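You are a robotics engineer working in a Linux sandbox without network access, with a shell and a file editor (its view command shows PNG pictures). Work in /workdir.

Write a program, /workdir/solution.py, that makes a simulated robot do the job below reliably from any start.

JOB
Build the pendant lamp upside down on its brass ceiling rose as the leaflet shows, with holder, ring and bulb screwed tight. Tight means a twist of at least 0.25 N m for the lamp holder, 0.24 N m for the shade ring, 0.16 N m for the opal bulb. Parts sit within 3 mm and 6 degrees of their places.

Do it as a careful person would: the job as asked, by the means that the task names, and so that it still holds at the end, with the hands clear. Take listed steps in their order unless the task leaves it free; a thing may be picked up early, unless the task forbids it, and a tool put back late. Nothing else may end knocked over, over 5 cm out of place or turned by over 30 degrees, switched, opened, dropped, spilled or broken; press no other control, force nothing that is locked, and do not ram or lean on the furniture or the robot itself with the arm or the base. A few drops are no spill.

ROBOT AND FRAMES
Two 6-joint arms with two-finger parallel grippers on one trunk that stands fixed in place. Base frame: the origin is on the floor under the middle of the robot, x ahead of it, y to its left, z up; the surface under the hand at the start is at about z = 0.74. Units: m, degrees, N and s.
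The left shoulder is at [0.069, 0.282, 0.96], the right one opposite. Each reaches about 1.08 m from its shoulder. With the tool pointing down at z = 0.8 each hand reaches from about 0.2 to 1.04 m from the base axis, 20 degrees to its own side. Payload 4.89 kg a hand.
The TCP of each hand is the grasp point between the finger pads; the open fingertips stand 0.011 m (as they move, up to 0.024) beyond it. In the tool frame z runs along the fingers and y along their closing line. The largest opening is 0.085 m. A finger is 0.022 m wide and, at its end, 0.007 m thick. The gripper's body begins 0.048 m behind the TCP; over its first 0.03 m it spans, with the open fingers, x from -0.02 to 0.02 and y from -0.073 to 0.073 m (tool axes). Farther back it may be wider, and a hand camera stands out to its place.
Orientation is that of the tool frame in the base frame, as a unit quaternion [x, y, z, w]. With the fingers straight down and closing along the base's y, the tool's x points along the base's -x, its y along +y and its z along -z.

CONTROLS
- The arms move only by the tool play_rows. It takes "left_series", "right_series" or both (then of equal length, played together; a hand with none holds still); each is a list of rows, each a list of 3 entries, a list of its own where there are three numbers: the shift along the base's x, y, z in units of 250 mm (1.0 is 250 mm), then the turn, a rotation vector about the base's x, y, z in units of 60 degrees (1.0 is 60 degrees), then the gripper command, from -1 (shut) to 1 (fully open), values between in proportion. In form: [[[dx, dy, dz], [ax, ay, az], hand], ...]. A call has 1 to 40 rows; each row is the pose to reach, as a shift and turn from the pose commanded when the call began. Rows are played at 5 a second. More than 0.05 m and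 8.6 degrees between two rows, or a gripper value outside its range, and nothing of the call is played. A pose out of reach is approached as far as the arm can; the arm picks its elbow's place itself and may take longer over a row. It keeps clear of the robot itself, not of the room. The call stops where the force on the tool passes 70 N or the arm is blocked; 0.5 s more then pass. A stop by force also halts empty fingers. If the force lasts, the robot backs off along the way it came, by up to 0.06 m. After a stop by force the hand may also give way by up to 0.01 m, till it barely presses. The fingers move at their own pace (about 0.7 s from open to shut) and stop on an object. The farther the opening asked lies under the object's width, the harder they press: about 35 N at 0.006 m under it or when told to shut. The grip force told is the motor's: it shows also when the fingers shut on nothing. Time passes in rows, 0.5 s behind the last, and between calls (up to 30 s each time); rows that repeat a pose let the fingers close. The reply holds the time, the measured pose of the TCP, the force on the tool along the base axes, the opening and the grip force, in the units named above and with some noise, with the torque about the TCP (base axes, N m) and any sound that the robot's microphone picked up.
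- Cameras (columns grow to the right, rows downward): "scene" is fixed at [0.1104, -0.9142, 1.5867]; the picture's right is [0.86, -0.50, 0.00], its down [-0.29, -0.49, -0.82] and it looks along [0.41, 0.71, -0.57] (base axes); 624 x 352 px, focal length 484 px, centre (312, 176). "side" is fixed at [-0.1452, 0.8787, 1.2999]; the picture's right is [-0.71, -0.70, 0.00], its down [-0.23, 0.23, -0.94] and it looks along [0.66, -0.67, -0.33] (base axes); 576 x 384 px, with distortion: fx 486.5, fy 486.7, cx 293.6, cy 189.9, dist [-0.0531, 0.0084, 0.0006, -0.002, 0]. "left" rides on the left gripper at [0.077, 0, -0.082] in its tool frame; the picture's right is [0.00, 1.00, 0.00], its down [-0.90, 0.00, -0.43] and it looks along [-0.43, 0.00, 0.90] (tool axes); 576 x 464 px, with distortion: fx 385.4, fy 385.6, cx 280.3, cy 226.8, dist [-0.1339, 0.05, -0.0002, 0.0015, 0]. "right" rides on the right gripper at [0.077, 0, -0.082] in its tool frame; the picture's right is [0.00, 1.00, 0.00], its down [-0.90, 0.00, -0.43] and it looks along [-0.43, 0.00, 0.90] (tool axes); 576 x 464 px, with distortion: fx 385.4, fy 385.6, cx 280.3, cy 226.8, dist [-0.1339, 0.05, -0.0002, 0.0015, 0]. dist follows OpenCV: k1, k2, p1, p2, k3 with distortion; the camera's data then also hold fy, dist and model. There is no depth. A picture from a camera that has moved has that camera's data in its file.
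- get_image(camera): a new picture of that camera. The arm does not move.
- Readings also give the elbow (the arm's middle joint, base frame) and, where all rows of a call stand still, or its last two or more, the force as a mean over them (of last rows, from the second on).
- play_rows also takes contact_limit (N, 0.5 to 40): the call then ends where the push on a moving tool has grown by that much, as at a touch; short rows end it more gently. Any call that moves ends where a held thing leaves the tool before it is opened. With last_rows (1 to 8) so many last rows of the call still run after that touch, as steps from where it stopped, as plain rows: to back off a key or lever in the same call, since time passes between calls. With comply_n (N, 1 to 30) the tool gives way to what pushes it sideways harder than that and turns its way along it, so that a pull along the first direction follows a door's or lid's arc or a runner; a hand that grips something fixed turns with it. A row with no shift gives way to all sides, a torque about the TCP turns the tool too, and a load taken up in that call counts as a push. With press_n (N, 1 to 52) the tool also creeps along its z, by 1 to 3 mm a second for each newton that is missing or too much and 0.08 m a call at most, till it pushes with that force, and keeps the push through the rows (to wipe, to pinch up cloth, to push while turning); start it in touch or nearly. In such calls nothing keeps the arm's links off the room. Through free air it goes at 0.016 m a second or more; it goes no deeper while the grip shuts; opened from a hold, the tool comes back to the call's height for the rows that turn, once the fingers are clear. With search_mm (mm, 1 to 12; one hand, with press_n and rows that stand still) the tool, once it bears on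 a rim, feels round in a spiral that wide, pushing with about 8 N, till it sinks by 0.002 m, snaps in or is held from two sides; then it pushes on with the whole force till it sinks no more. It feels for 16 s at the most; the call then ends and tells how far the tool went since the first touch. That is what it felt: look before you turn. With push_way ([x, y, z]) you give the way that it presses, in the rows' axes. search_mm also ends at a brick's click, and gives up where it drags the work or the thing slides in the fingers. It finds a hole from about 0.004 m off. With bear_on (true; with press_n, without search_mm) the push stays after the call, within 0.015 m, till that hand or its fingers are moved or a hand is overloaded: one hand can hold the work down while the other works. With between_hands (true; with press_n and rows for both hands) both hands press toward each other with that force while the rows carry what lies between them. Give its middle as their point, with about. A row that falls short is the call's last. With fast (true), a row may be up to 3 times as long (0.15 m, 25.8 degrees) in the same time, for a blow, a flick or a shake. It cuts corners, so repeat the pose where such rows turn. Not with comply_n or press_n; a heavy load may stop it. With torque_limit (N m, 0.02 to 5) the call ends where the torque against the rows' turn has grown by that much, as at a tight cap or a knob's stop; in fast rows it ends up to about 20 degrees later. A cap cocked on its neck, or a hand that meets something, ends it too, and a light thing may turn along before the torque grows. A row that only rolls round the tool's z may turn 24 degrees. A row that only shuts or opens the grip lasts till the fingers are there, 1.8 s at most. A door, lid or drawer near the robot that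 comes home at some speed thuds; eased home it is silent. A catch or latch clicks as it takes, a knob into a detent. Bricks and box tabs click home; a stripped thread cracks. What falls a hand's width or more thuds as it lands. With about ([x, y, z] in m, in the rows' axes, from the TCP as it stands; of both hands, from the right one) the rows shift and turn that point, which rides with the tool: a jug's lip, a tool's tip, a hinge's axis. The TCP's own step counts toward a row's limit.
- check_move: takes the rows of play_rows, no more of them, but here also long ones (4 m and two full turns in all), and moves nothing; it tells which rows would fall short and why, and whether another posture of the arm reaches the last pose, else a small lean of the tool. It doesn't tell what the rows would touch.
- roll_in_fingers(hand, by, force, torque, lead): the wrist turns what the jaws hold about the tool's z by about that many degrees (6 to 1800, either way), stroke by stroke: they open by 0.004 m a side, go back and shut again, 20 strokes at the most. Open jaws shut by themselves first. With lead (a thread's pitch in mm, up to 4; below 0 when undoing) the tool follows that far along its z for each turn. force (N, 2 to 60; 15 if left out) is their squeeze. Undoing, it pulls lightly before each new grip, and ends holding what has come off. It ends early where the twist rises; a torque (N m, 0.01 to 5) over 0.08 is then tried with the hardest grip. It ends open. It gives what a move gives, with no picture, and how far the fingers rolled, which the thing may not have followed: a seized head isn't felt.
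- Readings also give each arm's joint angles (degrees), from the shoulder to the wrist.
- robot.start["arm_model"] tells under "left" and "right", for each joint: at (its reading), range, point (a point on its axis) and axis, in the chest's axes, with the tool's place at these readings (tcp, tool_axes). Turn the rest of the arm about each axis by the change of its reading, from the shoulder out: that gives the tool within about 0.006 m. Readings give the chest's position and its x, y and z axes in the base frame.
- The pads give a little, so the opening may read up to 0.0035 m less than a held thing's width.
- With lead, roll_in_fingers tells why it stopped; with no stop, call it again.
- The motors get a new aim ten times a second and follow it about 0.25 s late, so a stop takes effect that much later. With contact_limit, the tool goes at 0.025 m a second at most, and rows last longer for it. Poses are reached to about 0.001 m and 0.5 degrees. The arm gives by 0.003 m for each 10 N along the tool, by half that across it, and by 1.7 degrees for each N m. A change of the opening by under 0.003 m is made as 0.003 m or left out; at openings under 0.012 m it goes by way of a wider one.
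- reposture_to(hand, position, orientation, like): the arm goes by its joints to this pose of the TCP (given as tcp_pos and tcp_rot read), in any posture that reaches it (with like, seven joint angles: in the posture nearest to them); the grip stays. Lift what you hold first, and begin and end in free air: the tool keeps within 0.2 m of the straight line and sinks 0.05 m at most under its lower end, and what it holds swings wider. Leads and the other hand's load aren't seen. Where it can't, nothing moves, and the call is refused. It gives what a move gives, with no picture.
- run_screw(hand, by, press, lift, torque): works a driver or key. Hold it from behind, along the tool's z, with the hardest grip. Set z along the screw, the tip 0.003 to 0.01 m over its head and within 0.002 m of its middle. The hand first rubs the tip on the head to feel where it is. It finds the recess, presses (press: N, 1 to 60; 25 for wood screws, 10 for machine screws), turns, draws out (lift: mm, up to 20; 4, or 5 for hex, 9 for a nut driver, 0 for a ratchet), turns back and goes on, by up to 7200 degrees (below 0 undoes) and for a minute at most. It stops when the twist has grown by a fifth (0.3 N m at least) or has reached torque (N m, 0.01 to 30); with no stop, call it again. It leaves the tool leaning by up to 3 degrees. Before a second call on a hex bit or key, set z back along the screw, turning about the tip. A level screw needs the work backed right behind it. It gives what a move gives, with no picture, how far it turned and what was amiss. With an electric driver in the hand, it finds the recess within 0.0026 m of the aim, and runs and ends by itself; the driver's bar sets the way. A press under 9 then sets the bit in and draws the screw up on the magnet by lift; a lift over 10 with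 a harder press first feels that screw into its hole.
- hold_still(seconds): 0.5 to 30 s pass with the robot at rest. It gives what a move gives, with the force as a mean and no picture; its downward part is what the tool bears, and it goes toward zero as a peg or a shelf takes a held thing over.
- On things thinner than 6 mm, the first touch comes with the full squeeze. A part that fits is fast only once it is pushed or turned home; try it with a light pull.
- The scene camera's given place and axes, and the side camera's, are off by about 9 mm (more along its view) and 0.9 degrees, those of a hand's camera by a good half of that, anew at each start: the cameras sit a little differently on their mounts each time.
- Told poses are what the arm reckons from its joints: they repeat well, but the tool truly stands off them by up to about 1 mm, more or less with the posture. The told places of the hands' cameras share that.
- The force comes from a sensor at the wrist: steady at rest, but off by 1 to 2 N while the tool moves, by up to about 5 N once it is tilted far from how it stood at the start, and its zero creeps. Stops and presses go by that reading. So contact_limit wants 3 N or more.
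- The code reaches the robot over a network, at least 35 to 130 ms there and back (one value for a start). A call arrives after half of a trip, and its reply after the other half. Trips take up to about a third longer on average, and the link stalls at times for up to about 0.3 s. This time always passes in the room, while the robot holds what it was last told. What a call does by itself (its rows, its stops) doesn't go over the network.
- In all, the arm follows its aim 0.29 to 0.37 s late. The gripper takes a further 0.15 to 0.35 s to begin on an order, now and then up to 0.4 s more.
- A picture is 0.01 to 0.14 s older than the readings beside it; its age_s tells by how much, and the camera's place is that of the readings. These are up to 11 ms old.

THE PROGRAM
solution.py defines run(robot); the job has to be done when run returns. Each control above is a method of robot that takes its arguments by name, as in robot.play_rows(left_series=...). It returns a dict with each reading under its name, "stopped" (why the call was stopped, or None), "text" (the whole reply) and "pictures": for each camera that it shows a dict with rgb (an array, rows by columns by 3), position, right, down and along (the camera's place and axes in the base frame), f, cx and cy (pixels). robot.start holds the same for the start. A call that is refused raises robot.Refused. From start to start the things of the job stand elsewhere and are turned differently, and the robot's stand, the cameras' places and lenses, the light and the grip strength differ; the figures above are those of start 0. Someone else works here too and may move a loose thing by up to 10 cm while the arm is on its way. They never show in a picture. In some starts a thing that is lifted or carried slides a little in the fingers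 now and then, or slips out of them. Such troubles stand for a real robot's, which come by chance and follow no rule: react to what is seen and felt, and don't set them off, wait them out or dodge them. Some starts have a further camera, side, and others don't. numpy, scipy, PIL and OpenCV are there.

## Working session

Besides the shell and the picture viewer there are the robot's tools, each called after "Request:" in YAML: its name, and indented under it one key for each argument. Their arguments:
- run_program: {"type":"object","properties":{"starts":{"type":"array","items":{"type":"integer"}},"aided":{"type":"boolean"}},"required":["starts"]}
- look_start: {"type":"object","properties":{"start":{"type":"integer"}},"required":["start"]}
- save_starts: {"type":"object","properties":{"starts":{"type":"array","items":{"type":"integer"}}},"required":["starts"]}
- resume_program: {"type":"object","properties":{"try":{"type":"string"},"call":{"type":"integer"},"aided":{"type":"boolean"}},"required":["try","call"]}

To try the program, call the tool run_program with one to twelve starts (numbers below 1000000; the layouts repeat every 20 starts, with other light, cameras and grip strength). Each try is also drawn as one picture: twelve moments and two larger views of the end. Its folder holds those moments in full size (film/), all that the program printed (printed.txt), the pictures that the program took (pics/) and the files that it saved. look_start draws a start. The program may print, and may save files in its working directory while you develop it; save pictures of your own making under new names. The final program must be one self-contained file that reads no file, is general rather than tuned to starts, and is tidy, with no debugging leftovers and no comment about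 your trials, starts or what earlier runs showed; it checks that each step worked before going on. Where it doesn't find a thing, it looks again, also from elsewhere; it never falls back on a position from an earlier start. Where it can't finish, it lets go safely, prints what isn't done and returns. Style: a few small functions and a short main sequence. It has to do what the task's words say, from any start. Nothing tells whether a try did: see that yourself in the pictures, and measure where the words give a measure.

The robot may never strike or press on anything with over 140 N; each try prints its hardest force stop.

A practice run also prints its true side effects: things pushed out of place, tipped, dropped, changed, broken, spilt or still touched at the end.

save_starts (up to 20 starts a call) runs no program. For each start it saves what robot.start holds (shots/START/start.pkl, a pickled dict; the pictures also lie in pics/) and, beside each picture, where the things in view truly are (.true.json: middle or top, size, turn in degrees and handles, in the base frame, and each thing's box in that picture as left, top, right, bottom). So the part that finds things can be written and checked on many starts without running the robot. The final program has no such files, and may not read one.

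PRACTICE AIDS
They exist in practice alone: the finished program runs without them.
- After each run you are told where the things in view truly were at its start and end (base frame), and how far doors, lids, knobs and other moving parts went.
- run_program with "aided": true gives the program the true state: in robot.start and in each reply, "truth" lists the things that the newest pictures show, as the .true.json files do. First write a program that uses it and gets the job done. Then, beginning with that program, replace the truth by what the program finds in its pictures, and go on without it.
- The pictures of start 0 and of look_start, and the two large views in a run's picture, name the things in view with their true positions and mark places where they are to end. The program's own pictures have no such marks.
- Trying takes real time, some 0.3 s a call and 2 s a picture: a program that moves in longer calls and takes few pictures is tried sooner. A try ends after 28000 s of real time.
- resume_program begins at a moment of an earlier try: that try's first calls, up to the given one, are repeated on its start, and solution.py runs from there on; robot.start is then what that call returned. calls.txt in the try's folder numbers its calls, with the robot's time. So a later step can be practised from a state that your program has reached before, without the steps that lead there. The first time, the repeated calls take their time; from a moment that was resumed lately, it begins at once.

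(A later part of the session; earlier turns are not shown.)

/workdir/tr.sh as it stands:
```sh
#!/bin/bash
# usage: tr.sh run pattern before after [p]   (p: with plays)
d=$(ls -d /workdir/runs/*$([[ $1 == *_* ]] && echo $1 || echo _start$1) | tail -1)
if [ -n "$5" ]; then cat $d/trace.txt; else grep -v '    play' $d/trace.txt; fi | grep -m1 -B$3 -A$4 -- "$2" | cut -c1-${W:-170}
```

```bash
cd /workdir && cat src/d*
```

```text
# ---- Finding the things

class Bench:
    """The two arms and what is known of the table: the lamp from its rose up, and the loose things."""

    def __init__(self, robot):
        self.arms = [Arm(robot, "left"), Arm(robot, "right")]
        self.troubles = (Trouble, ValueError, robot.Refused)
        self.lamp, self.loose, self.boards, self.tried = [], [], [], []
        self.top, self.spots = TABLE + 0.1, None

    def things(self):
        return self.lamp + self.loose + self.boards

    def known(self, kind):
        return [body for body in self.loose if body.kind == kind]

    def lacks(self, kind):
        return sum(body.kind == kind for body in self.lamp + self.loose) < 1 + (kind == "gasket")

    def travel(self, arm, pos, rot, opening=0.085):
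        """Sends the other arm home and takes this one to a pose."""
        for other in self.arms:
            if other is not arm and np.linalg.norm(other.pos - other.home) > 0.01:
                self.hop(other, other.home, DOWN)
        self.hop(arm, pos, rot, opening)

    def hop(self, arm, pos, rot, opening=0.085):
        """Goes up, over the top of everything and down again. Empty fingers take the opening on the way."""
        hang = 0 if arm.held is None else max(-r.apply(cloud([arm.held]))[:, 2].min() for r in (rot, arm.rot))
        ceiling = self.top + max(hang, 0.025) + 0.02 if apart(arm.aim, pos) > 0.01 else max(pos[2], arm.aim[2])
        over, wrist = arm.in_reach(at_height(pos, max(ceiling, pos[2])), rot), arm.posture(pos, rot)[1]
        arm.rise(ceiling)
        arm.opening = arm.opening if arm.held else opening
        if abs(wrist - arm.wrist) > 100:  # the short way round might run the wrist into its stop
            arm.spin(-arm.wrist, pace=8 if arm.held else 20)
            arm.go(over, rot * turn(UP, wrist), speed=0.1 if arm.held else 0.2)
        arm.go(over, rot, speed=0.1 if arm.held else 0.2)
        if np.linalg.norm(arm.aim - pos) > 2 * MM:
            need(arm.go(pos, rot, contact_limit=8), f"the {arm.side} hand met something on its way down")

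    def survey(self, arm, sweep=0):
        """Pictures of the arm's half of the table; each sweep takes them from other places."""
        x, z, ys = [(0.62, 0.45, (0.24, 0.42, 0.06)),
                    (0.72, 0.38, (0.5, 0.32, 0.14, -0.04)),
                    (0.52, 0.38, (0.48, 0.26, 0.02))][sweep]
        rot, views = turn(Y, 15) * DOWN, []
        for y in ys:
            self.travel(arm, np.array([x, y * arm.sign, TABLE + z]) - rot.apply(CAMERA_AT), rot)
            views.append(arm.look())
        return views

    def take_stock(self, groups, enough):
        """Updates the loose things from the groups of sightings that score enough."""
        seen = sorted((group[0] for group in groups if group[0].score > enough), key=lambda body: -body.score)
        candidates, self.loose = seen + self.loose, []
        for body in candidates:
            new = all(apart(other.middle, body.middle) > 0.035 for other in self.known(body.kind))
            if new and self.lacks(body.kind):
                self.loose.append(body)

    def sweeps(self, near):
        """Surveys, one after the other, first by the arm that is nearer to a place."""
        for sweep in range(3):
            for arm in sorted(self.arms, key=lambda arm: apart(arm.shoulder, near)):
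                yield self.survey(arm, sweep)

    def search(self, kind, near=X):
        """Looks for a part, if its place isn't known. It may lie any way, on the table or in the lamp's shade."""
        if not self.lacks(kind):
            return
        floors = [TABLE] + [part.foot[2] + 4 * MM for part in self.lamp if part.kind == "shade"]
        shapes, groups = [poses for floor in floors for poses in resting(kind, floor)], []
        for views, enough in zip(self.sweeps(near), (0.7, 0.55, 0.55, 0.45, 0.45, 0.35)):
            self.take_stock(landmarks(views, [[body] for body in self.loose], self.lamp), 0.65)
            others = self.lamp + [body for body in self.loose if body.kind != kind]
            groups += landmarks(views, shapes, others, refine_freely)
            self.take_stock(groups, enough)
            if not self.lacks(kind):
                break
        need(self.known(kind), f"the {kind} is nowhere to be seen")


def gasket_board(gaskets):
    """The board under the gaskets, roughly: each lies on a bar that runs across it."""
    for gasket, other in permutations(gaskets, 2):
        foot, across = at_height(gasket.foot, TABLE), unit(np.cross(UP, gasket.foot - other.foot))
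        yield Body("board", foot)
        yield Body("bar", foot + UP * 0.009 - across * 0.038, across)


def spots_among(things):
    """A grid of places on the table between the outermost things."""
    middles = np.array([thing.middle[:2] for thing in things])
    xs, ys = (np.arange(low + 0.03, high - 0.03, 0.005) for low, high in zip(middles.min(0), middles.max(0)))
    return np.array([(x, y, TABLE) for x in xs for y in ys] + [(*middles.mean(0), TABLE)])


def get_bearings(bench):
    """Learns how each hand's camera sits on its mount, and where the things are."""
    pictures = []
    for arm in bench.arms:
        bench.hop(arm, arm.home, DOWN)
    for arm in bench.arms:
        for sweep in range(3):
            views = bench.survey(arm, sweep)
            groups = landmarks(views, [resting(kind)[0] for kind in ("rose", "gallery", "block", "ring")])
            things = sorted((group[0] for group in groups), key=lambda body: body.kind != "rose")
            for thing in things[sweep:sweep + 1]:
                hub = arm.in_reach(at_height(thing.foot, TABLE + 0.2), DOWN) - UP * 0.055
                for yaw in (-80, 0, 80):
                    bench.travel(arm, hub, turn(UP, yaw) * DOWN)
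                    views.append(arm.look())
            mount = calibrate(views) if things[sweep:] else None
            if mount is not None:
                break
        need(mount is not None, f"the {arm.side} camera's pictures don't agree")
        arm.mount = mount
        pictures += [View(view.picture, view.tcp, view.gap, mount, view.grey) for view in views]
    bench.take_stock(landmarks(pictures, [resting(kind)[0] for kind in PARTS]), 0.5)
    need(bench.loose, "no parts are in sight")
    bench.boards, bench.spots = list(gasket_board(bench.known("gasket"))), spots_among(bench.loose)


# ---- Taking parts up

def spread(kind):
    """The opening with which the fingers go round a part."""
    return PARTS[kind].width + {"gasket": 0.011, "bulb": 0.012}.get(kind, 0.016)


def side_grasps(body):
    """Poses of the TCP in which a part that doesn't stand can be taken to be turned up, each with a cost."""
    round_head = body.kind == "bulb"
    centre = body.along({"bulb": 0.0515, "holder": 0.009 if body.tilt > 140 else 0.041}.get(body.kind, body.height / 2))
    beyond = tip_reach(PARTS[body.kind].width) - (0.013 if round_head else 0.003)
    if round_head:
        swivels = [(turn(UP, skew), abs(skew) / 8) for skew in range(-36, 37, 12)]
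    else:
        ends = (0, 180) if body.kind in REVERSIBLE else [0]
        swivels = [(turn(body.axis, roll) * turn(UP, end), 0) for roll in range(0, 360, 15) for end in ends]
    for lean, flip, (swivel, cost) in product(range(0, 50, 10), (0, 180), swivels):
        rot = swivel * turn(UP, body.heading) * turn(Y, lean) * turn(UP, flip) * DOWN
        _, askew, steep = rot.as_matrix()[2]
        if abs(askew) < 0.3 and steep < -0.7:
            cost += (40 - lean) / 8 + 8 * abs(askew) + 6 * (bool(flip) == round_head)
            yield centre - rot.apply(UP) * beyond, rot, cost


def top_grasps(body):
    """The same for a standing part. A gasket wants a square hand, at its high side."""
    part, thin, slant = PARTS[body.kind], body.kind == "gasket", Rot.align_vectors([body.axis], [UP])[0]
    for lean, yaw, side in product((0, -6, -12, -18, -26, 12, 24), range(0, 360, 15), {part.off_axis, -part.off_axis}):
        rot = slant * turn(UP, yaw) * turn(Y, lean) * DOWN
        tips = body.along(part.tips + (0 if thin else 0.008 * abs(np.sin(np.radians(lean))))) + rot.apply(Y * side)
        cost = abs(lean) / (1 if thin else 5) - 200 * rot.apply(Y * side)[2]
        yield tips - rot.apply(UP) * tip_reach(part.width), rot, cost


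def upright_pose(held, foot, yaw, most=70):
    """The pose of the TCP that stands a held part at a place, as upright as a lean of so many degrees allows."""
    lean = Rot.align_vectors([UP], [DOWN.apply(held.axis)])[0].as_rotvec(degrees=True)
    rot = turn(UP, yaw) * turn(lean, min(np.linalg.norm(lean), most)) * DOWN
    return foot - rot.apply(held.foot), rot


def plan_grasp(bench, body, goal):
    """The cost, arm and pose with which a part is best taken, to be stood up at the goal."""
    tree, options = obstacles([thing for thing in bench.things() if thing is not body]), []
    for pos, rot, cost in top_grasps(body) if body.tilt < 35 or PARTS[body.kind].off_axis else side_grasps(body):
        cost += 2 * sum((rot * old.inv()).magnitude() < 0.3 for old in bench.tried)
        held = body.moved(-pos, rot.inv(), pos)
        ends = [upright_pose(held, goal, yaw) for yaw in (-60, -20, 20, 60)]
        for arm in bench.arms:
            strain = arm.strain(pos + UP * 0.06, rot) + min(arm.strain(*end) for end in ends)
            options.append((cost + strain + arm.crowding(tree, pos, rot, spread(body.kind)), arm, pos, rot))
    return min(options, key=lambda option: option[0])


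def recognise(view, body, others):
    """The part in a close picture, in whichever rest it lies near its supposed place, or None."""
    guesses = [body, body.flipped()] if body.kind in ("gallery", "holder") else [body]
    found = [refine_freely(view, guess, 8 * MM, others) for guess in guesses]
    if found[0].support < 0.75:
        seen = (new for poses in resting(body.kind) for new in sightings(view, poses, others, refine_freely))
        found += [new for new in seen if apart(new.middle, body.middle) < 0.04]
    best = max(found, key=lambda new: new.support)
    return best if best.support > 0.5 and view.paint(best, others) > 0.25 else None


def approach(bench, kind, goal=None):
    """Brings an open hand over a loose part and looks; returns the arm, the part and the pose to take it in."""
    bench.search(kind)
    for _ in range(5):
        old = min(bench.known(kind), key=lambda body: apart(body.middle, X if goal is None else goal))
        cost, arm, pos, rot = plan_grasp(bench, old, old.foot if goal is None else goal)
        if cost < 100:
            bench.travel(arm, at_height(pos, cloud([old])[:, 2].max() + 0.055), rot, spread(kind))
        bench.loose.remove(old)
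        need(cost < 100, f"the {kind} is out of reach")
        body = recognise(arm.look(), old, bench.lamp + bench.loose)
        if body is None:
            bench.search(kind, old.middle)
            continue
        bench.loose.append(body)
        spin = Rot.align_vectors([body.axis], [old.axis])[0]
        pos, rot = body.foot + spin.apply(pos - old.foot), spin * rot
        if apart(body.middle, old.middle) < 0.008 and spin.magnitude() < 0.2 and arm.strain(pos, rot) < 100:
            return arm, body, pos, rot
    raise Trouble(f"the {kind} isn't where it seems to be")


def pick(bench, kind, goal):
    """Takes a loose part up; returns the arm that holds it."""
    arm, body, pos, rot = approach(bench, kind, goal)
    bench.tried.append(rot)
    floor = TABLE - rot.apply(UP)[2] * tip_reach(PARTS[kind].width)
    arm.settle(at_height(pos, arm.pos[2] - 0.02), rot)
    arm.touch_down(pos[2] if pos[2] > floor + 2 * MM else floor - 0.5 * MM)
    need(arm.pos[2] < max(pos[2], floor) + 3 * MM, f"the fingers met something on their way to the {kind}")
    arm.shut_on(kind)
    held = body.moved(-arm.pos, arm.rot.inv(), arm.pos)
    arm.held, arm.source = held.flipped() if kind in REVERSIBLE and held.axis[2] > 0 else held, (pos, rot)
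    bench.loose.remove(body)
    arm.go(arm.aim + UP * 0.06, speed=0.06)
    need(arm.grips(kind), f"the {kind} slipped out of the fingers")
    return arm


def set_down(bench, arm, z):
    """Lowers what the hand holds to where the TCP has this height, and lets go."""
    arm.touch_down(z - 4 * MM)
    bench.loose.append(arm.load())
    arm.open(arm.gap + 0.014)


def tip_up(bench, arm):
    """Sets the held part down where the table is clear, turned toward upright as far as the hand may lean."""
    tree, options = obstacles(bench.things()), []
    room = np.minimum(tree.query(bench.spots)[0], 0.1)
    spot = bench.spots[np.argmax(room - 0.2 * abs(apart(bench.spots, arm.shoulder) - 0.62))]
    for most, yaw in product((50, 40, 30), range(-180, 180, 15)):
        pos, rot = upright_pose(arm.held, spot, yaw, most)
        pos[2] = TABLE - rot.apply(cloud([arm.held]))[:, 2].min()
        cost = arm.strain(pos, rot) + arm.crowding(tree, pos, rot, spread(arm.held.kind))
        options.append((cost + (rot * arm.rot.inv()).magnitude() - most / 5, pos, rot))
    _, pos, rot = min(options, key=lambda option: option[0])
    bench.travel(arm, pos + UP * 0.03, rot)
    set_down(bench, arm, pos[2])


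def fetch(bench, kind, goal):
    """Takes a part up from above; one that has fallen over is first stood up, a quarter turn at a time."""
    for _ in range(5):
        arm = pick(bench, kind, goal)
        if arm.held.tilt > 150:
            return arm
        tip_up(bench, arm)
    raise Trouble(f"the {kind} doesn't stay on its foot")


# ---- Fitting parts

def check_hold(arm, view, others):
    """Measures how the part now sits in the fingers; returns it in the base frame, without support if unseen."""
    x, y, z = view.tool.as_matrix().T
    old = best = arm.held.moved(view.tcp, view.tool, np.zeros(3))
    pivot, rock = view.tcp + z * {"bulb": 0.008, "gasket": 0.021}.get(old.kind, 0.016), 2 * (old.kind == "gasket")
    slips = np.random.default_rng(0).normal(size=(80, 4)) * np.linspace(0, 1, 80)[:, None] * [7 * MM, 35, 6, 10 * rock]
    for sag, swing, twist, cock in slips:
        guess = old.moved(-UP * abs(sag), turn(y, swing) * turn(z, twist) * turn(x, cock), pivot)
        guess = slide(view, guess, x * 4 * MM, y * 2 * MM, others)
        guess = fit(view, guess, freedoms([x * 3 * MM, y * 2 * MM, z * 2 * MM], [y * 3, x * (1 + rock)]), others)
        if guess.support > max(best.support + 0.04, 0.58):
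            best = guess
        if best.support > 0.7:
            break
    arm.held = best.moved(-view.tcp, view.tool.inv(), view.tcp)
    return best


def follow(view, stack, others=()):
    """Shifts a stack of parts to where the picture shows it; tells whether it does."""
    guide = next((i for i, body in enumerate(stack) if body.kind == "holder"), 0)
    widest, found = np.argmax([body.radius for body in stack]), False
    for i in (widest, guide):
        rest = [*stack[:i], *stack[i + 1:], *others]
        new = refine(view, stack[i], MM if found else 8 * MM, rest)
        if new.support > 0.55 and view.paint(new, rest) > 0.3:
            stack[:], found = [body.moved(new.foot - stack[i].foot) for body in stack], True
    return found


def find_stack(bench, stack):
    """Looks over the table for a stack that has been moved."""
    widest = max(stack, key=lambda body: body.radius)
    for views in bench.sweeps(widest.foot):
        seen = [new for view in views for new in sightings(view, [widest])]
        best = max(seen, key=lambda new: new.score, default=None)
        if best is not None and best.score > 0.25:
            stack[:] = [body.moved(best.foot - widest.foot) for body in stack]
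            return
    raise Trouble(f"the {widest.kind} is nowhere to be seen")


def best_yaw(bench, arm, stack, step, shunned):
    """The heading of the hand with which the held part is best lowered onto the stack."""
    tree = obstacles([thing for thing in bench.things() if thing not in stack[1:]])
    return min(range(-150, 151, 10), key=lambda yaw: sum(abs(yaw - other) < 35 for other in shunned)
               + arm.strain(*upright_pose(arm.held, stack[0].along(step.mouth + 0.03), yaw))
               + arm.crowding(tree, *upright_pose(arm.held, stack[0].along(step.rest), yaw), spread(step.kind)))


def line_up(bench, arm, stack, step):
    """Carries the held part to just over the stack's mouth, by what the camera shows of both."""
    low, shunned = step.mouth + 0.015, []
    hover = high = max(low, cloud(stack)[:, 2].max() - TABLE + 0.014)
    for _ in range(6):
        yaw = best_yaw(bench, arm, stack, step, shunned)
        bench.travel(arm, *upright_pose(arm.held, stack[0].along(hover), yaw))
        view, seen = arm.look(), list(stack)
        need(arm.grips(step.kind), f"the {step.kind} slipped out of the fingers")
        load = check_hold(arm, view, stack)
        need(arm.held.tilt > 180 - step.lean, f"the {step.kind} has turned in the fingers")
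        if not follow(view, seen, [load]):
            find_stack(bench, stack)
            hover, shunned = high, shunned + [yaw]
            continue
        steep = view.tool.apply(UP)[2] < -0.88  # a slanting look places it less well
        if steep or apart(seen[0].foot, stack[0].foot) > 3 * MM:
            stack[:] = seen
        if not load.support:
            shunned.append(yaw)
        elif load.tilt < 3 and apart(load.foot, stack[0].foot) < 5 * MM and hover == low:
            return arm.settle(*upright_pose(arm.held, stack[0].along(step.mouth + 0.005), yaw))
        hover = low
    raise Trouble(f"the {step.kind} can't be lined up")


def insert(bench, arm, stack, step):
    """Lowers the held part onto or into the stack till it rests there, and lets go."""
    thin = step.kind == "gasket"
    slack = 9 * MM if thin else 2.5 * MM  # the finger inside a gasket lands on the holder first
    for attempt in range(4):
        line_up(bench, arm, stack, step)
        rest = arm.pos[2] - arm.load().foot[2] + TABLE + step.rest
        arm.touch_down(rest - 6 * MM)
        if arm.pos[2] > rest + slack and arm.grips(step.kind):
            if attempt:
                arm.stay(3, press_n=5, search_mm=3, push_way=[0, 0, -1])
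            arm.touch_down(rest - 6 * MM)
        if arm.pos[2] < rest + slack or not arm.grips(step.kind):
            arm.open(PARTS[step.kind].width + (0.008 if thin else 0.014))
            return
    raise Trouble(f"the {step.kind} doesn't go on")


def measure(view, lamp, step):
    """The step's part as a picture shows it on the lamp, anywhere from its seat up to the mouth, or None."""
    found = []
    for z in np.arange(step.seat, step.mouth + 4 * MM, 6 * MM):
        guess = slide(view, Body(step.kind, lamp[0].along(z)), UP * 3 * MM, view.tool.apply(Y) * MM, lamp)
        found.append(fit(view, guess, freedoms([X * MM, Y * MM, UP * 3 * MM]), lamp))
    if step.kind == "gasket" and max(body.support for body in found) < 0.7:  # it may have stuck at a slant
        for yaw, (tilt, aside) in product(range(0, 360, 30), [(15, 0), (30, 0), (50, 0.005)]):
            foot = lamp[0].along(step.mouth - 0.007) + turn(UP, yaw).apply(X * aside)
            guess = Body(step.kind, foot, (turn(UP, yaw) * turn(Y, tilt)).apply(UP))
            found.append(refine_freely(view, guess, 3 * MM, lamp))
    enough = {"collar": 0.41, "ring": 0.53, "shade": 0.53}.get(step.kind, 0.62)
    found = [body for body in found if body.support > enough and body.foot[2] > TABLE + step.seat - 2.5 * MM]
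    return max((body for body in found if view.paint(body, lamp) > 0.25), key=lambda body: body.support, default=None)


def inspect(bench, step, wrist=0):
    """Looks at the lamp, first with the wrist at this angle; returns the arm and the step's part, if seen."""
    seen = False
    for angle in (wrist, wrist - 50, wrist - 100):
        part = Body(step.kind, bench.lamp[0].along(step.rest))
        over = at_height(part.foot, max(TABLE + step.mouth, part.foot[2] + part.height) + 0.03)
        arm = min(bench.arms, key=lambda arm: (arm.strain(over, DOWN) > 100,
                                               apart(arm.shoulder, over) + 0.1 * apart(arm.pos, over)))
        bench.travel(arm, over, turn(UP, angle - arm.posture(over, DOWN)[1]) * DOWN, max(spread(step.kind), 0.06))
        view = arm.look()
        seen = follow(view, bench.lamp, [part])
        if not seen:
            find_stack(bench, bench.lamp)
        elif body := measure(view, bench.lamp, step):
            return arm, body
    need(seen, "the lamp isn't where it seems to be")
    return arm, None


def take_hold(arm, body):
    """Grips a part on the lamp from straight above; returns the twist that the idle wrist reads."""
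    part = PARTS[body.kind]
    pos = body.along(part.tips + tip_reach(part.width))
    arm.settle(at_height(pos, arm.aim[2]), arm.aim_rot)
    arm.touch_down(pos[2])
    need(arm.pos[2] < pos[2] + 3 * MM, f"the fingers met something on their way to the {body.kind}")
    arm.stay(3)
    idle = arm.torque[2]
    arm.shut_on(body.kind)
    return idle


def let_go(arm, kind):
    """Takes the push off without turning back, and opens."""
    arm.go(at_height(arm.aim, max(arm.aim[2], arm.pos[2] - MM)))
    arm.open(PARTS[kind].width + 0.014)


def tighten(arm, body, twist):
    """Turns a snug part on in small steps, pressing so that the rose holds on the table; tells whether it is tight."""
    idle, z, felt, press = take_hold(arm, body), arm.pos[2], [0], 8
    for _ in range(30):
        arm.spin(-4, pace=2.1, press_n=min(press, 28))
        if arm.pos[2] < z - 4 * MM:  # the fingers have slid down
            let_go(arm, body.kind)
            arm.rise(z + 2 * MM)
            idle, press = take_hold(arm, body), 8
            continue
        felt, press = felt + [arm.torque[2] - idle], press + 1
        if felt[-1] > twist and max(felt[:-1]) > 0.86 * twist:
            return True
    return False


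def screw(bench, step):
    """Screws a part that rests on its thread down to its seat, and tight with as much to spare as the grip allows."""
    snug, tight, spare = False, False, 1.5
    for _ in range(14):
        arm, body = inspect(bench, step, 60 if snug else 160)
        need(body, f"the {step.kind} isn't on its thread")
        body = Body(step.kind, at_height(bench.lamp[0].foot, max(body.foot[2], TABLE + step.seat)))
        if snug and body.foot[2] < TABLE + step.seat + 2 * MM:
            tight, spare = tighten(arm, body, spare * step.twist), max(spare - 0.125, 1.1)
        else:
            take_hold(arm, body)
            if snug:  # it binds above its seat
                arm.spin(100, pace=12, press_n=2)
            snug = not arm.spin(-160 - arm.wrist, pace=12, press_n=5, torque_limit=0.1)
        let_go(arm, step.kind)
        if tight:
            return
    raise Trouble(f"the {step.kind} doesn't get tight")


def press_home(bench, arm, gasket, step):
    """Pushes a gasket that has stuck down the holder with the fingertips, its high side first."""
    over = bench.lamp[0].along(step.mouth + 0.045)
    rot = min((turn(UP, gasket.heading + side) * DOWN for side in (90, -90)), key=lambda rot: arm.strain(over, rot))
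    bench.travel(arm, over, rot, 0.043)
    arm.settle(over, rot)
    home = TABLE + step.seat + gasket.height + tip_reach(arm.opening)
    for _ in range(3):
        arm.go(at_height(arm.aim, home), speed=0.01, contact_limit=12)


def unhook(bench, arm, gasket, step):
    """Takes a gasket that hangs over the holder's rim by its outside and turns it level over the holder."""
    hinge, width = np.cross(UP, gasket.axis), 2 * gasket.radius
    level = turn(hinge, -gasket.tilt)
    ways = [turn(hinge, lean) * turn(UP, gasket.heading + side) * DOWN for lean in (10, 25, 40) for side in (0, 180)]
    rot = min(ways, key=lambda rot: arm.strain(gasket.middle, rot) + arm.strain(gasket.middle, level * rot))
    beyond = rot.apply(UP) * 0.008
    bench.travel(arm, gasket.middle - beyond, rot, width + 0.016)
    arm.pinch(width - 0.007)
    arm.go(bench.lamp[0].along(step.mouth + 0.003) - level.apply(beyond), level * rot)
    arm.open(width + 0.014)


def stand_bulb(bench):
    """Stands the bulb, if it lies, in its wooden block, from where it can be taken from above."""
    if approach(bench, "bulb")[1].tilt > 45:
        block = [approach(bench, "block")[1]]
        insert(bench, pick(bench, "bulb", block[0].along(0.06)), block, INTO_BLOCK)
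        bench.loose = [body for body in bench.loose if body.kind != "block"]
        bench.loose += block + [Body("bulb", block[0].along(INTO_BLOCK.seat))]
        need(approach(bench, "bulb")[1].tilt < 45, "the bulb doesn't stand in its block")


def building_site(bench):
    """A place that the lamp can get to, that the arms reach well and where it bars the way to no loose part."""
    rose = bench.lamp[0]
    spots = np.r_[[rose.foot], bench.spots]
    reach = np.array([apart(spots, arm.shoulder) for arm in bench.arms])
    cost = apart(spots, rose.foot) + 8 * np.maximum(reach.max(0) - 0.865, 0) + 30 * np.maximum(reach.min(0) - 0.845, 0)
    cost += 10 * sum(np.maximum(body.radius + 0.09 - apart(spots, body.middle), 0) for body in bench.loose)
    for kind in ("ring", "bulb", "gasket"):
        room = np.max([apart(spots, body.middle) for body in bench.known(kind)] or [1], axis=0)
        cost += 10 * np.maximum(0.16 - room, 0)
    tree = cKDTree(cloud(bench.loose + bench.boards)[:, :2])
    for spot in spots[np.argsort(cost)[:np.sum(cost < cost[0] - 0.2)]]:
        room = tree.query(np.linspace(rose.foot, spot, 12)[:, :2])[0] - rose.radius
        if room.min() >= min(room[0], 0.004) and room[-1] > 0.015:
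            return spot
    return rose.foot


def make_room(bench, step):
    """Shifts the lamp, just off the table, to where there is room to go on, if need be and if the fingers get at it."""
    blocked = bench.lamp[-1].kind == "gallery" or any(body.foot[2] > TABLE + 0.07 for body in bench.loose)
    if blocked or apart(building_site(bench), bench.lamp[0].foot) < MM:
        return
    arm = inspect(bench, step)[0]
    shift = building_site(bench) - bench.lamp[0].foot
    handle = [part for part in bench.lamp if part.kind in ("rose", "holder", "ring")][-1]
    covered = TABLE + step.seat + 3 * MM - handle.along(PARTS[handle.kind].tips)[2]
    arm.open(spread(handle.kind))
    take_hold(arm, handle.moved(UP * max(covered, 0)))
    z = arm.pos[2]
    arm.go(arm.aim + UP * 0.008, speed=0.02)
    arm.go(arm.aim + shift, speed=0.04)
    arm.touch_down(z - 2 * MM)
    arm.open(spread(handle.kind))
    bench.lamp = [part.moved(shift) for part in bench.lamp]


def find_rose(bench):
    """Takes a close look at the rose, on which the lamp is built."""
    bench.lamp = [approach(bench, "rose")[1]]
    bench.loose.remove(bench.lamp[0])


def fit_part(bench, step):
    """One step of the leaflet, checked with the camera. A second try first sees how far the first has come."""
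    body = inspect(bench, step)[1] if bench.tried else None
    if body is None or body.foot[2] > TABLE + step.rest + 2.5 * MM:
        if body:
            bench.loose.append(body)
        else:
            bench.search(step.kind)
            make_room(bench, step)
            if step.kind == "bulb":
                stand_bulb(bench)
        arm = fetch(bench, step.kind, bench.lamp[0].along(step.mouth + 0.03))
        try:
            insert(bench, arm, bench.lamp, step)
        finally:
            bench.top = max(bench.top, TABLE + step.mouth + Body(step.kind, UP).height)
    if step.twist:
        screw(bench, step)
    arm, body = inspect(bench, step)
    if step.kind == "gasket" and body and body.foot[2] > TABLE + step.seat + 2 * MM:
        remedy = unhook if body.tilt > 36 else press_home
        remedy(bench, arm, body, step)
        body = inspect(bench, step)[1]
    need(body and body.foot[2] < TABLE + step.seat + 2.5 * MM, f"the {step.kind} isn't on its seat")
    bench.lamp.append(Body(step.kind, bench.lamp[0].along(step.seat)))
    bench.top = cloud(bench.lamp)[:, 2].max()


def free_hands(bench):
    """Puts down what a hand still holds, glass where it came from, and opens both."""
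    for arm in bench.arms:
        if arm.held is None or arm.squeeze < 8 or arm.gap < 1.5 * MM:
            arm.open(min(arm.gap + 0.012, 0.085))
        elif arm.held.kind in ("shade", "bulb"):
            pos, rot = arm.source
            bench.travel(arm, pos + UP * 0.03, rot)
            set_down(bench, arm, pos[2])
        else:
            tip_up(bench, arm)


def retire(bench):
    """Takes both hands away, empty."""
    free_hands(bench)
    for arm in bench.arms:
        bench.hop(arm, arm.home, DOWN)


def persist(bench, task, *details):
    """Tries a task a few times; tells whether it was done."""
    bench.tried = []
    for attempt in range(5):
        try:
            if attempt:
                free_hands(bench)
            task(bench, *details)
            return True
        except bench.troubles as trouble:
            print(f"Trouble: {trouble}.")
    return False


def run(robot):
    bench, todo = Bench(robot), list(STEPS)
    if persist(bench, get_bearings) and persist(bench, find_rose):
        persist(bench, stand_bulb)
        while todo and persist(bench, fit_part, todo[0]):
            todo.pop(0)
    persist(bench, retire)
    print("Not fitted: " + ", ".join(step.kind for step in todo) + "." if todo else "The lamp is built.")
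```

```bash
cd /workdir && cat src/c* && cat src/a*
```

```text
# ---- The arms

class Trouble(Exception):
    """A step didn't work."""


def need(condition, complaint):
    if not condition:
        raise Trouble(complaint)


def hand_balls(gap):
    """Centres and radii of balls that fill the hand, in the tool's frame."""
    pad, tip = gap / 2, tip_reach(gap)
    finger = [(x, pad + 0.004, tip - z, 0.0045 + z / 12) for x in (-0.007, 0.007) for z in (0.004, 0.014, 0.026)]
    finger += [(0, pad + 0.02, tip - 0.058, 0.019), (0, 0.054, -0.072, 0.019)]
    trunk = [(0, 0, -0.07, 0.022), (0.082, 0, -0.098, 0.022), (-0.045, 0, -0.1, 0.022)]
    wrist = [(0, 0, z, 0.042) for z in (-0.13, -0.165, -0.2, -0.242)]
    return np.r_[finger, np.multiply(finger, [1, -1, 1, 1]), trunk, wrist]


class Arm:
    """One arm, moved by absolute poses of its TCP. What it holds is a part in the tool's frame."""

    def __init__(self, robot, side):
        self.robot, self.side, self.sign = robot, side, 1 if side == "left" else -1
        self.mount, self.grey, self.held, self.source = np.zeros(6), None, None, None
        self.note(robot.start)
        self.aim, self.aim_rot, self.opening = self.pos, self.rot, self.gap
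        self.shoulder = np.add(robot.start["arm_model"][side]["point"][0], robot.start["chest position"])
        self.home = self.shoulder + [0.42, 0.06 * self.sign, 0.12]

    def note(self, reply):
        def reading(name):
            return np.array(reply[f"{self.side}_{name}"], float)
        self.reply = reply
        self.pos, self.rot = reading("tcp_pos"), Rot.from_quat(reading("tcp_rot"))
        self.force, self.torque = reading("wrist_force"), reading("ft_torque")
        self.gap, self.squeeze = float(reading("finger_gap")), float(reading("grip_force"))
        self.wrist = self.sign * reading("joint angles")[-1]

    def wrist_joint(self, pos, rot):
        """For a pose: the first wrist joint's place from the shoulder, its axis, and the link from it to the hand."""
        ahead = rot.apply(UP)
        centre = pos - 0.242 * ahead - self.shoulder
        bearing = np.arctan2(centre[1], centre[0]) + self.sign * np.arcsin(0.133 / max(apart(centre, 0), 0.14))
        across = np.array([-np.sin(bearing), np.cos(bearing), 0])
        link = unit(np.cross(ahead, across))
        return centre - 0.1 * link, across, link

    def posture(self, pos, rot):
        """How far a pose stretches the two long links, and how far it turns the wrist to the left."""
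        (joint, across, link), (back, _, ahead) = self.wrist_joint(pos, rot), rot.as_matrix().T
        wrist = np.degrees(np.arctan2(np.cross(link, back) @ ahead, -link @ back))
        return np.linalg.norm(np.cross(joint, across)), wrist

    def crowding(self, tree, pos, rot, gap):
        """How near the hand and wrist, as a set of balls, come to the table and to the points in this tree."""
        joint, across, _ = self.wrist_joint(pos, rot)
        balls = hand_balls(gap)
        centres = np.r_[pos + rot.apply(balls[:, :3]),
                        self.shoulder + joint + self.sign * np.outer([0, 0.07, 0.14], across)]
        radii = np.r_[balls[:, 3], [0.045] * 3]
        room = np.minimum(tree.query(centres)[0], np.where(radii > 0.01, centres[:, 2] - TABLE, 1)) - radii
        return np.sum(40 * np.maximum(0.012 + radii / 2 - room, 0) + 1000 * np.maximum(0.002 + radii / 8 - room, 0))

    def strain(self, pos, rot):
        """How awkward a pose is; 100 and more where it is out of reach."""
        stretch, wrist = self.posture(pos, rot)
        beyond = stretch > 0.808 or abs(wrist) > 168
        return stretch + 100 * max(stretch - 0.785, 0) + (wrist / 120) ** 2 + 100 * beyond

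    def in_reach(self, pos, rot):
        """This place, drawn toward the shoulder as far as need be."""
        inward = unit(at_height(self.shoulder - pos, 0))
        return pos + inward * 1.1 * max(self.posture(pos, rot)[0] - 0.8, 0)

    def play(self, steps, **options):
        """Plays (shift, turn in degrees) rows from the aimed pose; tells whether all were played."""
        grip = float(np.clip(self.opening / 0.0425 - 1, -1, 1))
        rows = [[(shift / 0.25).tolist(), (spin / 60).tolist(), grip] for shift, spin in steps]
        self.note(self.robot.play_rows(**{f"{self.side}_series": rows}, **options))
        self.aim, self.aim_rot = self.aim + steps[-1][0], Rot.from_rotvec(steps[-1][1], degrees=True) * self.aim_rot
        strayed = np.linalg.norm(self.aim - self.pos) > 1.5 * MM or (self.aim_rot * self.rot.inv()).magnitude() > 0.02
        if self.reply["stopped"] or (strayed and np.linalg.norm(self.force) < 3):
            self.aim, self.aim_rot = self.pos, self.rot
        elif "press_n" in options:
            self.aim = self.pos - UP * (1 + 0.3 * self.force[2]) * MM
        return not self.reply["stopped"]

    def go(self, pos, rot=None, speed=0.2, **options):
        """Goes straight to a pose. With a contact limit, it tells whether it went all the way."""
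        rot = self.aim_rot if rot is None else rot
        while True:
            shift, spin = pos - self.aim, (rot * self.aim_rot.inv()).as_rotvec(degrees=True)
            count = int(max(np.linalg.norm(shift) / speed, np.linalg.norm(spin) / 40) * 5) + 1
            done = self.play([(shift * i / count, spin * i / count) for i in range(1, min(count, 40) + 1)], **options)
            need(done or options, f"the {self.side} arm {self.reply['stopped']}")
            if count <= 40 or not done:
                return done

    def rise(self, z):
        """Goes up to a height, straight as far as the arm reaches."""
        heights = np.linspace(self.aim[2], z, int(abs(z - self.aim[2]) / 0.025) + 2)[1:]
        if z > self.aim[2] + MM:
            way = [(self.in_reach(at_height(self.aim, height), self.aim_rot) - self.aim, np.zeros(3))
                   for height in heights]
            need(self.play(way), f"the {self.side} arm {self.reply['stopped']}")

    def settle(self, pos, rot):
        """Goes to a pose and takes out what the joints' friction leaves."""
        self.go(pos, rot, speed=0.08)
        for _ in range(3):
            if apart(pos, self.pos) < 0.25 * MM:
                break
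            self.go(self.aim + 0.8 * at_height(pos - self.pos, 0))
        need(apart(pos, self.pos) < 2.5 * MM, f"the {self.side} arm falls short")

    def touch_down(self, z):
        """Lowers the TCP toward a height till it meets something; tells whether it got there."""
        return self.go(at_height(self.aim, z), speed=0.015, contact_limit=4)

    def spin(self, degrees, pace=20, **options):
        """Turns the tool to the left about its own axis."""
        count, axis = int(abs(degrees) / pace) + 1, -self.aim_rot.apply(UP)
        return self.play([(np.zeros(3), axis * degrees * i / count) for i in range(1, count + 1)], **options)

    def stay(self, rows=1, **options):
        return self.play([(np.zeros(3), np.zeros(3))] * rows, **options)

    def open(self, opening):
        self.opening, self.held = opening, None
        self.stay()
        self.aim, self.aim_rot = self.pos, self.rot

    def pinch(self, opening):
        """Drives the fingers toward an opening and waits till they press."""
        self.opening = opening
        self.stay()
        self.stay(3)

    def shut_on(self, kind):
        """Shuts the fingers on a part, on the bulb no harder than need be."""
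        for opening in PARTS[kind].width - np.array([4.5, 7.6, 10.7]) * MM if kind == "bulb" else (0, 0):
            self.pinch(opening)
            if self.squeeze > 13:
                break
        need(self.grips(kind), f"the fingers didn't get hold of the {kind}")

    def grips(self, kind):
        return self.squeeze > 8 and self.gap > 1.5 * MM and abs(self.gap - PARTS[kind].width) < 5 * MM

    def load(self):
        """What it holds, in the base frame."""
        return self.held.moved(self.pos, self.rot, np.zeros(3))

    def look(self):
        picture = self.robot.get_image(camera=self.side)["pictures"][self.side]
        view = View(picture, self.pos, self.gap, self.mount, self.grey)
        self.grey = view.grey
        return view


def obstacles(bodies):
    """A search tree of points on these parts and in the space under them."""
    points = cloud(bodies)
    points = np.vstack([points - UP * drop for drop in np.arange(0, 0.17, 0.006)])
    return cKDTree(np.unique(np.round(points[points[:, 2] > TABLE] / (2 * MM)), axis=0) * 2 * MM)


"""Builds the pendant lamp upside down on its ceiling rose."""
from collections import namedtuple
from itertools import permutations, product

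import cv2
import numpy as np
from scipy.optimize import least_squares
from scipy.spatial import cKDTree
from scipy.spatial.transform import Rotation as Rot

MM = 0.001
TABLE = 0.74
X, Y, UP = np.eye(3)
DOWN = Rot.from_quat([0, 1, 0, 0])
CAMERA_AT = np.array([0.077, 0, -0.081])
CAMERA_AXES = np.array([[0, 1, 0], [-0.9027, 0, -0.4303], [-0.4303, 0, 0.9027]]).T

# Half sections of the turned parts in mm: radius, height, and 1 where the corner shows as a line
# (-1 where it runs round a square).
SECTIONS = {name: np.array(corners, float) for name, corners in {
    "rose": [(0, 0, 0), (54.6, 0.5, 0), (55.1, 11.7, 1), (45, 15, 0), (33, 17.5, 0), (22, 19, 1),
             (20.1, 21.9, 1), (4.8, 22, 0), (4.8, 97.6, 0), (4.3, 99, 1), (0, 99, 0)],
    "collar": [(5.5, 0, 0), (18, 0.7, 0), (18, 15, 0), (17.2, 16, 1), (5.9, 16, 0), (5.3, 15, 1)],
    "sleeve": [(5.4, 0, 0), (14, 0.8, 0), (14, 33.3, 1), (13.3, 34, 0), (5.9, 34, 0), (5.3, 33.3, 1)],
    "spacer": [(5.3, 0, 0), (11.4, 0.7, 0), (11.5, 12.9, 0), (10.4, 14, 0), (6.2, 14, 0), (5.2, 13, 1)],
    "gallery": [(6, 0, 0), (27, 0, 0), (29, 2, 0), (29.1, 20, 1), (27, 20, 1), (27, 3, 0), (6.3, 3, 1)],
    "holder": [(0, 0, 0), (18.6, 1, 0), (18.6, 20.7, 0), (28, 20.7, 0), (28.1, 24.8, 1), (19.6, 25, 0),
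               (19.6, 53.5, 0), (17.6, 56, 0), (14.5, 56, 0), (13.4, 54.8, 1), (13.4, 35.5, 0),
               (3.8, 35.5, 1), (0, 35.5, 0)],
    "ring": [(20.4, 0, 0), (26, 0.6, 0), (25.9, 14.6, 1), (23, 15, 0), (20.2, 14.2, 1)],
    "gasket": [(20.5, 0, 0), (27.7, 0.2, 0), (27.9, 3.9, 1), (20.2, 3.9, 1)],
    "shade": [(20.5, 0, 0), (40, 0, 0), (58, 6, 0), (73.6, 16.1, 0), (78.8, 27.1, 0), (80.3, 48, 1),
              (76.8, 48, 1), (75.5, 30, 0), (69, 18, 0), (56, 9, 0), (40, 3.7, 0), (20.5, 3.7, 1)],
    "bulb": [(0, 0, 0), (10, 0, 0), (12.6, 0.9, 0), (13.1, 19.6, 1), (13.7, 20, 0), (14.7, 25.2, 0),
             (22.3, 40.5, 0), (23.9, 51.5, 0), (20.3, 63, 0), (12, 71.3, 0), (0, 74.2, 0)],
    "block": [(13.4, 0, 0), (40, 0, -1), *((r, 24, -1) for r in (40, 34, 28, 21)), (13.5, 24, 1)],
    "board": [(0, 0, 0), (55, 0, 0), (55, 4, 0), (0, 4, 0)],
    "bar": [(0, 0, 0), *((8.5, z, 0) for z in range(0, 77, 4)), (0, 76, 0)],
}.items()}

# How a part is held: the width between the pads, and how high and how far off its axis the fingertips are.
# Its rests are the tilts of its axis, each with the height of its foot, in which it may lie about.
Part = namedtuple("Part", "colour width tips off_axis rests")
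PARTS = {
    "rose": Part("brass", 0.0096, 0.060, 0, [(0, 0)]),
    "collar": Part("brass", 0.036, 0.008, 0, [(0, 0), (90, 0.018), (25, 0.009)]),
    "sleeve": Part("walnut", 0.028, 0.012, 0, [(0, 0), (90, 0.014), (65, 0.014)]),
    "spacer": Part("black", 0.023, 0.004, 0, [(0, 0), (90, 0.0115), (20, 0.012)]),
    "gallery": Part("brass", 0.058, 0.005, 0, [(0, 0), (180, 0.02), (90, 0.029), (20, 0.01), (160, 0.029)]),
    "holder": Part("black", 0.039, 0.031, 0, [(0, 0), (180, 0.056), (106.5, 0.034), (64.5, 0.0164)]),
    "gasket": Part("white", 0.008, -0.001, 0.0235, [(0, 0.015), (0, 0), (20, 0.013), (10, 0.004)]),
    "shade": Part("green", 0.0035, 0.030, 0.0773, [(0, 0), (12, 0.009)]),
    "ring": Part("brass", 0.052, 0.006, 0, [(0, 0), (90, 0.026), (25, 0.011)]),
    "bulb": Part("white", 0.0478, 0.035, 0, [(77.4, 0.0128), (0, 0.004)]),
    "block": Part("oak", 0.06, 0.03, 0, [(0, 0)]),
}
REVERSIBLE = ("collar", "sleeve", "spacer", "ring")

# The leaflet's steps. Heights over the table: the mouth that the part's foot has to pass, where the foot
# comes to rest when lowered, and its seat. Then the least twist of a screwed part, and how far the hand may lean.
Step = namedtuple("Step", "kind mouth rest seat twist lean", defaults=(0, 40))
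STEPS = [
    Step("collar", 0.099, 0.022, 0.022),
    Step("sleeve", 0.099, 0.038, 0.038),
    Step("spacer", 0.099, 0.072, 0.072),
    Step("gallery", 0.099, 0.086, 0.086),
    Step("holder", 0.099, 0.0936, 0.089, twist=0.25),
    Step("gasket", 0.145, 0.146, 0.114),
    Step("shade", 0.145, 0.118, 0.118),
    Step("gasket", 0.145, 0.146, 0.122, lean=20),
    Step("ring", 0.145, 0.137, 0.126, twist=0.24),
    Step("bulb", 0.145, 0.138, 0.127, twist=0.16),
]
INTO_BLOCK = Step("bulb", 0.024, 0.008, 0.004, lean=70)


# ---- Shapes

def unit(v):
    return v / (np.linalg.norm(v, axis=-1, keepdims=True) + 1e-12)


def turn(axis, degrees):
    return Rot.from_rotvec(unit(np.asarray(axis, float)) * degrees, degrees=True)


def apart(a, b):
    """Distance between two places as seen from above."""
    return np.linalg.norm((np.asarray(a) - b)[..., :2], axis=-1)


def at_height(place, z):
    return np.array([place[0], place[1], z])


def tip_reach(gap):
    """How far the fingertips stand beyond the TCP at this opening."""
    return np.sqrt(0.057 ** 2 - (gap / 2 - 0.006) ** 2) - 0.033


def section_raster(section):
    raster = np.zeros((440, 360), np.uint8)
    cv2.fillPoly(raster, [np.round(section[:, :2] * 4 + [4, 8]).astype(np.int32)], 1)
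    raster[:, :4] = raster[:, 4:5]
    return cv2.erode(raster, np.ones((3, 3), np.uint8)) > 0


RASTERS = {name: section_raster(section) for name, section in SECTIONS.items()}


class Body:
    """A turned part: the middle of its foot and the direction of its axis."""

    def __init__(self, kind, foot, axis=UP):
        self.kind, self.foot, self.axis = kind, np.array(foot, float), unit(np.array(axis, float))
        self.radius, self.height = SECTIONS[kind][:, :2].max(0) * MM
        self.middle = self.along(self.height / 2)
        self.tilt = np.degrees(np.arccos(np.clip(self.axis[2], -1, 1)))
        self.heading = np.degrees(np.arctan2(self.axis[1], self.axis[0]))
        side = unit(np.cross([0.001, 1, 0.002], self.axis))
        self.frame = np.c_[side, np.cross(self.axis, side), self.axis]
        self.support, self.score, self.view = 0.0, 0.0, None

    def along(self, height):
        return self.foot + self.axis * height

    def moved(self, shift, spin=Rot.identity(), pivot=None):
        pivot = self.middle if pivot is None else pivot
        return Body(self.kind, pivot + shift + spin.apply(self.foot - pivot), spin.apply(self.axis))

    def flipped(self):
        return Body(self.kind, self.along(self.height), -self.axis)

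    def contains(self, points):
        local = (points - self.foot) @ self.frame * 4 / MM
        rows = np.clip(local[..., 2] + 8.5, 0, 439).astype(int)
        return RASTERS[self.kind][rows, np.minimum(np.hypot(local[..., 0], local[..., 1]) + 4.5, 359).astype(int)]

    def rings(self, count=24):
        """Points round every corner of the section; of the bulb, round its glass alone."""
        angle = np.linspace(0, 2 * np.pi, count, endpoint=False)
        r, z, line = SECTIONS[self.kind].T[:, :, None] * MM
        r = np.where(line < 0, r / np.maximum(abs(np.cos(angle)), abs(np.sin(angle))), r)
        z = np.maximum(z, 0.02) if self.kind == "bulb" else z
        return self.foot + np.stack([r * np.cos(angle), r * np.sin(angle), z + 0 * angle], -1) @ self.frame.T

    def skin(self, count=24):
        """Points round the middle of every face."""
        rings = self.rings(count)
        return (rings + np.roll(rings, 1, 0)) / 2

    def outline(self, eye):
        """Points and tangents of the lines that the part shows toward the eye, hidden ones included."""
        local = (eye - self.foot) @ self.frame / MM
        away, bearing = np.hypot(*local[:2]), np.arctan2(local[1], local[0])
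        section = SECTIONS[self.kind]
        steps = np.roll(section, -1, 0) - section

        def faces(i, angle):
            outward, upward = away * np.cos(angle - bearing) - section[i, 0], local[2] - section[i, 1]
            return steps[i, 1] * outward > steps[i, 0] * upward

        found = []
        for i, ((r, z, line), (dr, dz, _)) in enumerate(zip(section, steps)):
            if line < 0:
                continue
            angle = np.linspace(0, 2 * np.pi, int(20 + 3 * r), endpoint=False)
            before, after = faces(i - 1, angle), faces(i, angle)
            found += [(r, z, a, 0, 0, 1) for a in angle[(before != after) | (before & (line > 0))] if r > 0]
            grazing = (dr * (local[2] - z) / dz + r) / away if dz else 2
            if abs(grazing) < 1 and r + r + dr > 0:
                count = max(1, int(np.hypot(dr, dz) / 2))
                found += [(r + t * dr, z + t * dz, bearing + side * np.arccos(grazing), dr, dz, 0)
                          for t in (np.arange(count) + 0.5) / count for side in (1, -1)]
        r, z, angle, dr, dz, around = np.array(found).T
        c, s = np.cos(angle), np.sin(angle)
        points = self.foot + np.c_[r * c, r * s, z] * MM @ self.frame.T
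        return points, unit(np.c_[dr * c - around * s, dr * s + around * c, dz]) @ self.frame.T


def resting(kind, floor=TABLE):
    """For each of a part's rests a list of the part in it, pointing all ways."""
    return [[Body(kind, UP * (floor + z), (turn(UP, yaw) * turn(Y, tilt)).apply(UP))
             for yaw in range(0, 360, 20 if tilt % 180 else 360)] for tilt, z in PARTS[kind].rests]


def cloud(bodies):
    """Points all over these parts."""
    return np.vstack([points.reshape(-1, 3) for body in bodies
                      for points in (body.rings(64), body.skin(64), body.foot)])
```

```bash
cd /workdir && ls runs | tail -15; cat runs/045_start120/printed.txt | head -30; ./tr.sh 045_start120 'slip' 40 20 p
```

```text
044_start117
044_start118
044_start119
045_start120
045_start121
045_start122
045_start123
045_start124
045_start125
045_start126
045_start127
045_start128
045_start129
045_start130
045_start131
Trouble: the right arm stopped in row 6 (right hand): the held thing left the tool; the commanded pose is now 
Trouble: the bulb is nowhere to be seen.
Trouble: the bulb is nowhere to be seen.
Trouble: the bulb is nowhere to be seen.
Trouble: the bulb is nowhere to be seen.
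Trouble: the right arm stopped in row 6 (right hand): the held thing left the tool; the commanded pose is now 
Trouble: the bulb is nowhere to be seen.
Trouble: the bulb is nowhere to be seen.
Trouble: the bulb is nowhere to be seen.
Trouble: the bulb is nowhere to be seen.
Trouble: the bulb is nowhere to be seen.
Not fitted: bulb.
```

```bash
cd /workdir; ./tr.sh 045_start120 'left the tool' 30 6 p; ls runs/045_start120 runs/045_start120/film
```

```text
61     play 30  r [702.3 -55.8 894.1] tilt 0.2 F [-0.1  0.2 -0.6] T -0.01 gap 85.2 0.0 w 60.9  
64     play 31  r [707.4 -61.  894.1] tilt 0.2 F [-0.3  0.6 -0.2] T 0.01 gap 26.0 0.1 w -3.5  
64   look 12
64   recognise <rose [706.9 -61.4   0. ] s0.85> 0.98
64 >> stand_bulb
64   plan <bulb [ 533.1 -255.6   12.8] ax [0.04 0.98 0.22] s0.80> right cost 1.0 [88. 40.  0.] [ 0.5  55.72]
67     play 33  r [ 535.3 -199.9  885.3] tilt 40.0 F [-0.9  0.2  1.4] T 0.14 gap 60.0 0.1 w 55.8  
70     play 34 conta=8 r [ 535.4 -199.9  842.7] tilt 40.1 F [-0.7  0.2  2. ] T 0.12 gap 60.0 0.1 w 55.7  
70   look 13
70   recognise <bulb [ 534.8 -255.5   12.8] ax [0.01 0.98 0.22] s0.96> 0.97
70   plan <block [ 565.  -310.1    0. ] s0.98> right cost 0.8 [0. 0. 0.] [0.41 2.61]
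71     play 36  r [ 535.1 -200.4  884.9] tilt 40.1 F [-1.1  0.3  0.7] T 0.14 gap 60.0 0.0 w 55.8  
74     play 37  r [ 564.7 -309.4  885. ] tilt 0.2 F [-0.3  0.8 -0.4] T 0.0 gap 76.0 0.0 w 2.6  
78     play 38 conta=8 r [ 565.2 -309.6  819.3] tilt 0.0 F [-0.4  0.2  0. ] T 0.0 gap 76.0 0.0 w 2.7  
78   look 14
78   recognise <block [ 564.8 -310.1    0. ] s0.88> 0.92
78 >> pick bulb
78   plan <bulb [ 534.8 -255.5   12.8] ax [0.01 0.98 0.22] s0.96> right cost 1.0 [90. 40.  0.] [ 0.5  57.44]
79     play 40  r [ 564.9 -309.6  885.1] tilt 0.1 F [-0.1  0.1 -0.5] T -0.01 gap 76.0 0.1 w 2.7  
83     play 41  r [ 535.6 -200.1  885.2] tilt 39.9 F [-0.9  0.2  1. ] T 0.13 gap 60.0 0.0 w 57.5  
85     play 42 conta=8 r [ 535.5 -199.8  842.5] tilt 39.9 F [-0.9  0.1  1.6] T 0.13 gap 60.0 0.0 w 57.4  
85   look 15
85   recognise <bulb [ 534.7 -255.7   12.8] ax [0.01 0.98 0.22] s0.95> 0.95
86     play 44  r [ 535.2 -199.8  822.8] tilt 39.9 F [-0.6  0.2  1.2] T 0.12 gap 60.0 0.1 w 57.9  
88     play 45  r [ 535.2 -199.8  822.9] tilt 39.9 F [-0.5  0.4  1.3] T 0.1 gap 60.0 0.1 w 57.9  
88     play 46  r [ 534.8 -200.7  822.8] tilt 39.9 F [-0.7  0.5  1.5] T 0.13 gap 60.0 0.0 w 57.9  
89     play 47  r [ 535.4 -199.9  823. ] tilt 39.9 F [-1.   0.3  1.4] T 0.15 gap 60.0 0.1 w 57.9  
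94     play 48 conta=4 r [ 534.8 -200.   770.4] tilt 39.9 F [-0.8  0.   0.9] T 0.13 gap 60.0 0.1 w 57.9  
95     play 49  r [ 534.8 -199.9  770.5] tilt 39.9 F [-0.7  0.3  1.3] T 0.14 gap 46.8 17.9 w 57.9  
96     play 50  r [ 534.8 -199.9  770.5] tilt 39.9 F [-0.6  0.2  1.2] T 0.13 gap 46.8 18.0 w 57.9  
98     play 51  r [ 535.  -200.2  830.2] tilt 39.8 F [-1.   0.3  0.4] T 0.13 gap 43.6 0.1 w 58.0 stop 6 (right): the held thing left the tool; the commanded pose is now t
98 PRINT Trouble: the right arm stopped in row 6 (right hand): the held thing left the tool; the commanded pose is now the measured one.
98 >> free_hands
99     play 52  l [ 480.  480. 1080.] tilt 0.1 F [ 0.2  0.2 -0.2] T 0.01 gap 85.2 0.1 w -26.5  
101     play 53  r [ 535.  -200.2  830.1] tilt 39.9 F [-1.1  0.3  0.7] T 0.15 gap 55.6 0.3 w 57.9  heard: crash
101 >> stand_bulb
102     play 54  r [ 534.7 -200.2  884.9] tilt 39.8 F [-0.8 -0.1  0.7] T 0.11 gap 55.6 0.1 w 58.0  
runs/045_start120:
calls.txt
film
film.png
log.pkl
pics
printed.txt
solution.py
trace.txt

runs/045_start120/film:
00_0s.png
01_61s.png
02_99s.png
03_169s.png
04_281s.png
05_439s.png
06_603s.png
07_825s.png
08_1022s.png
09_1258s.png
10_1469s.png
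11_1730s.png
```

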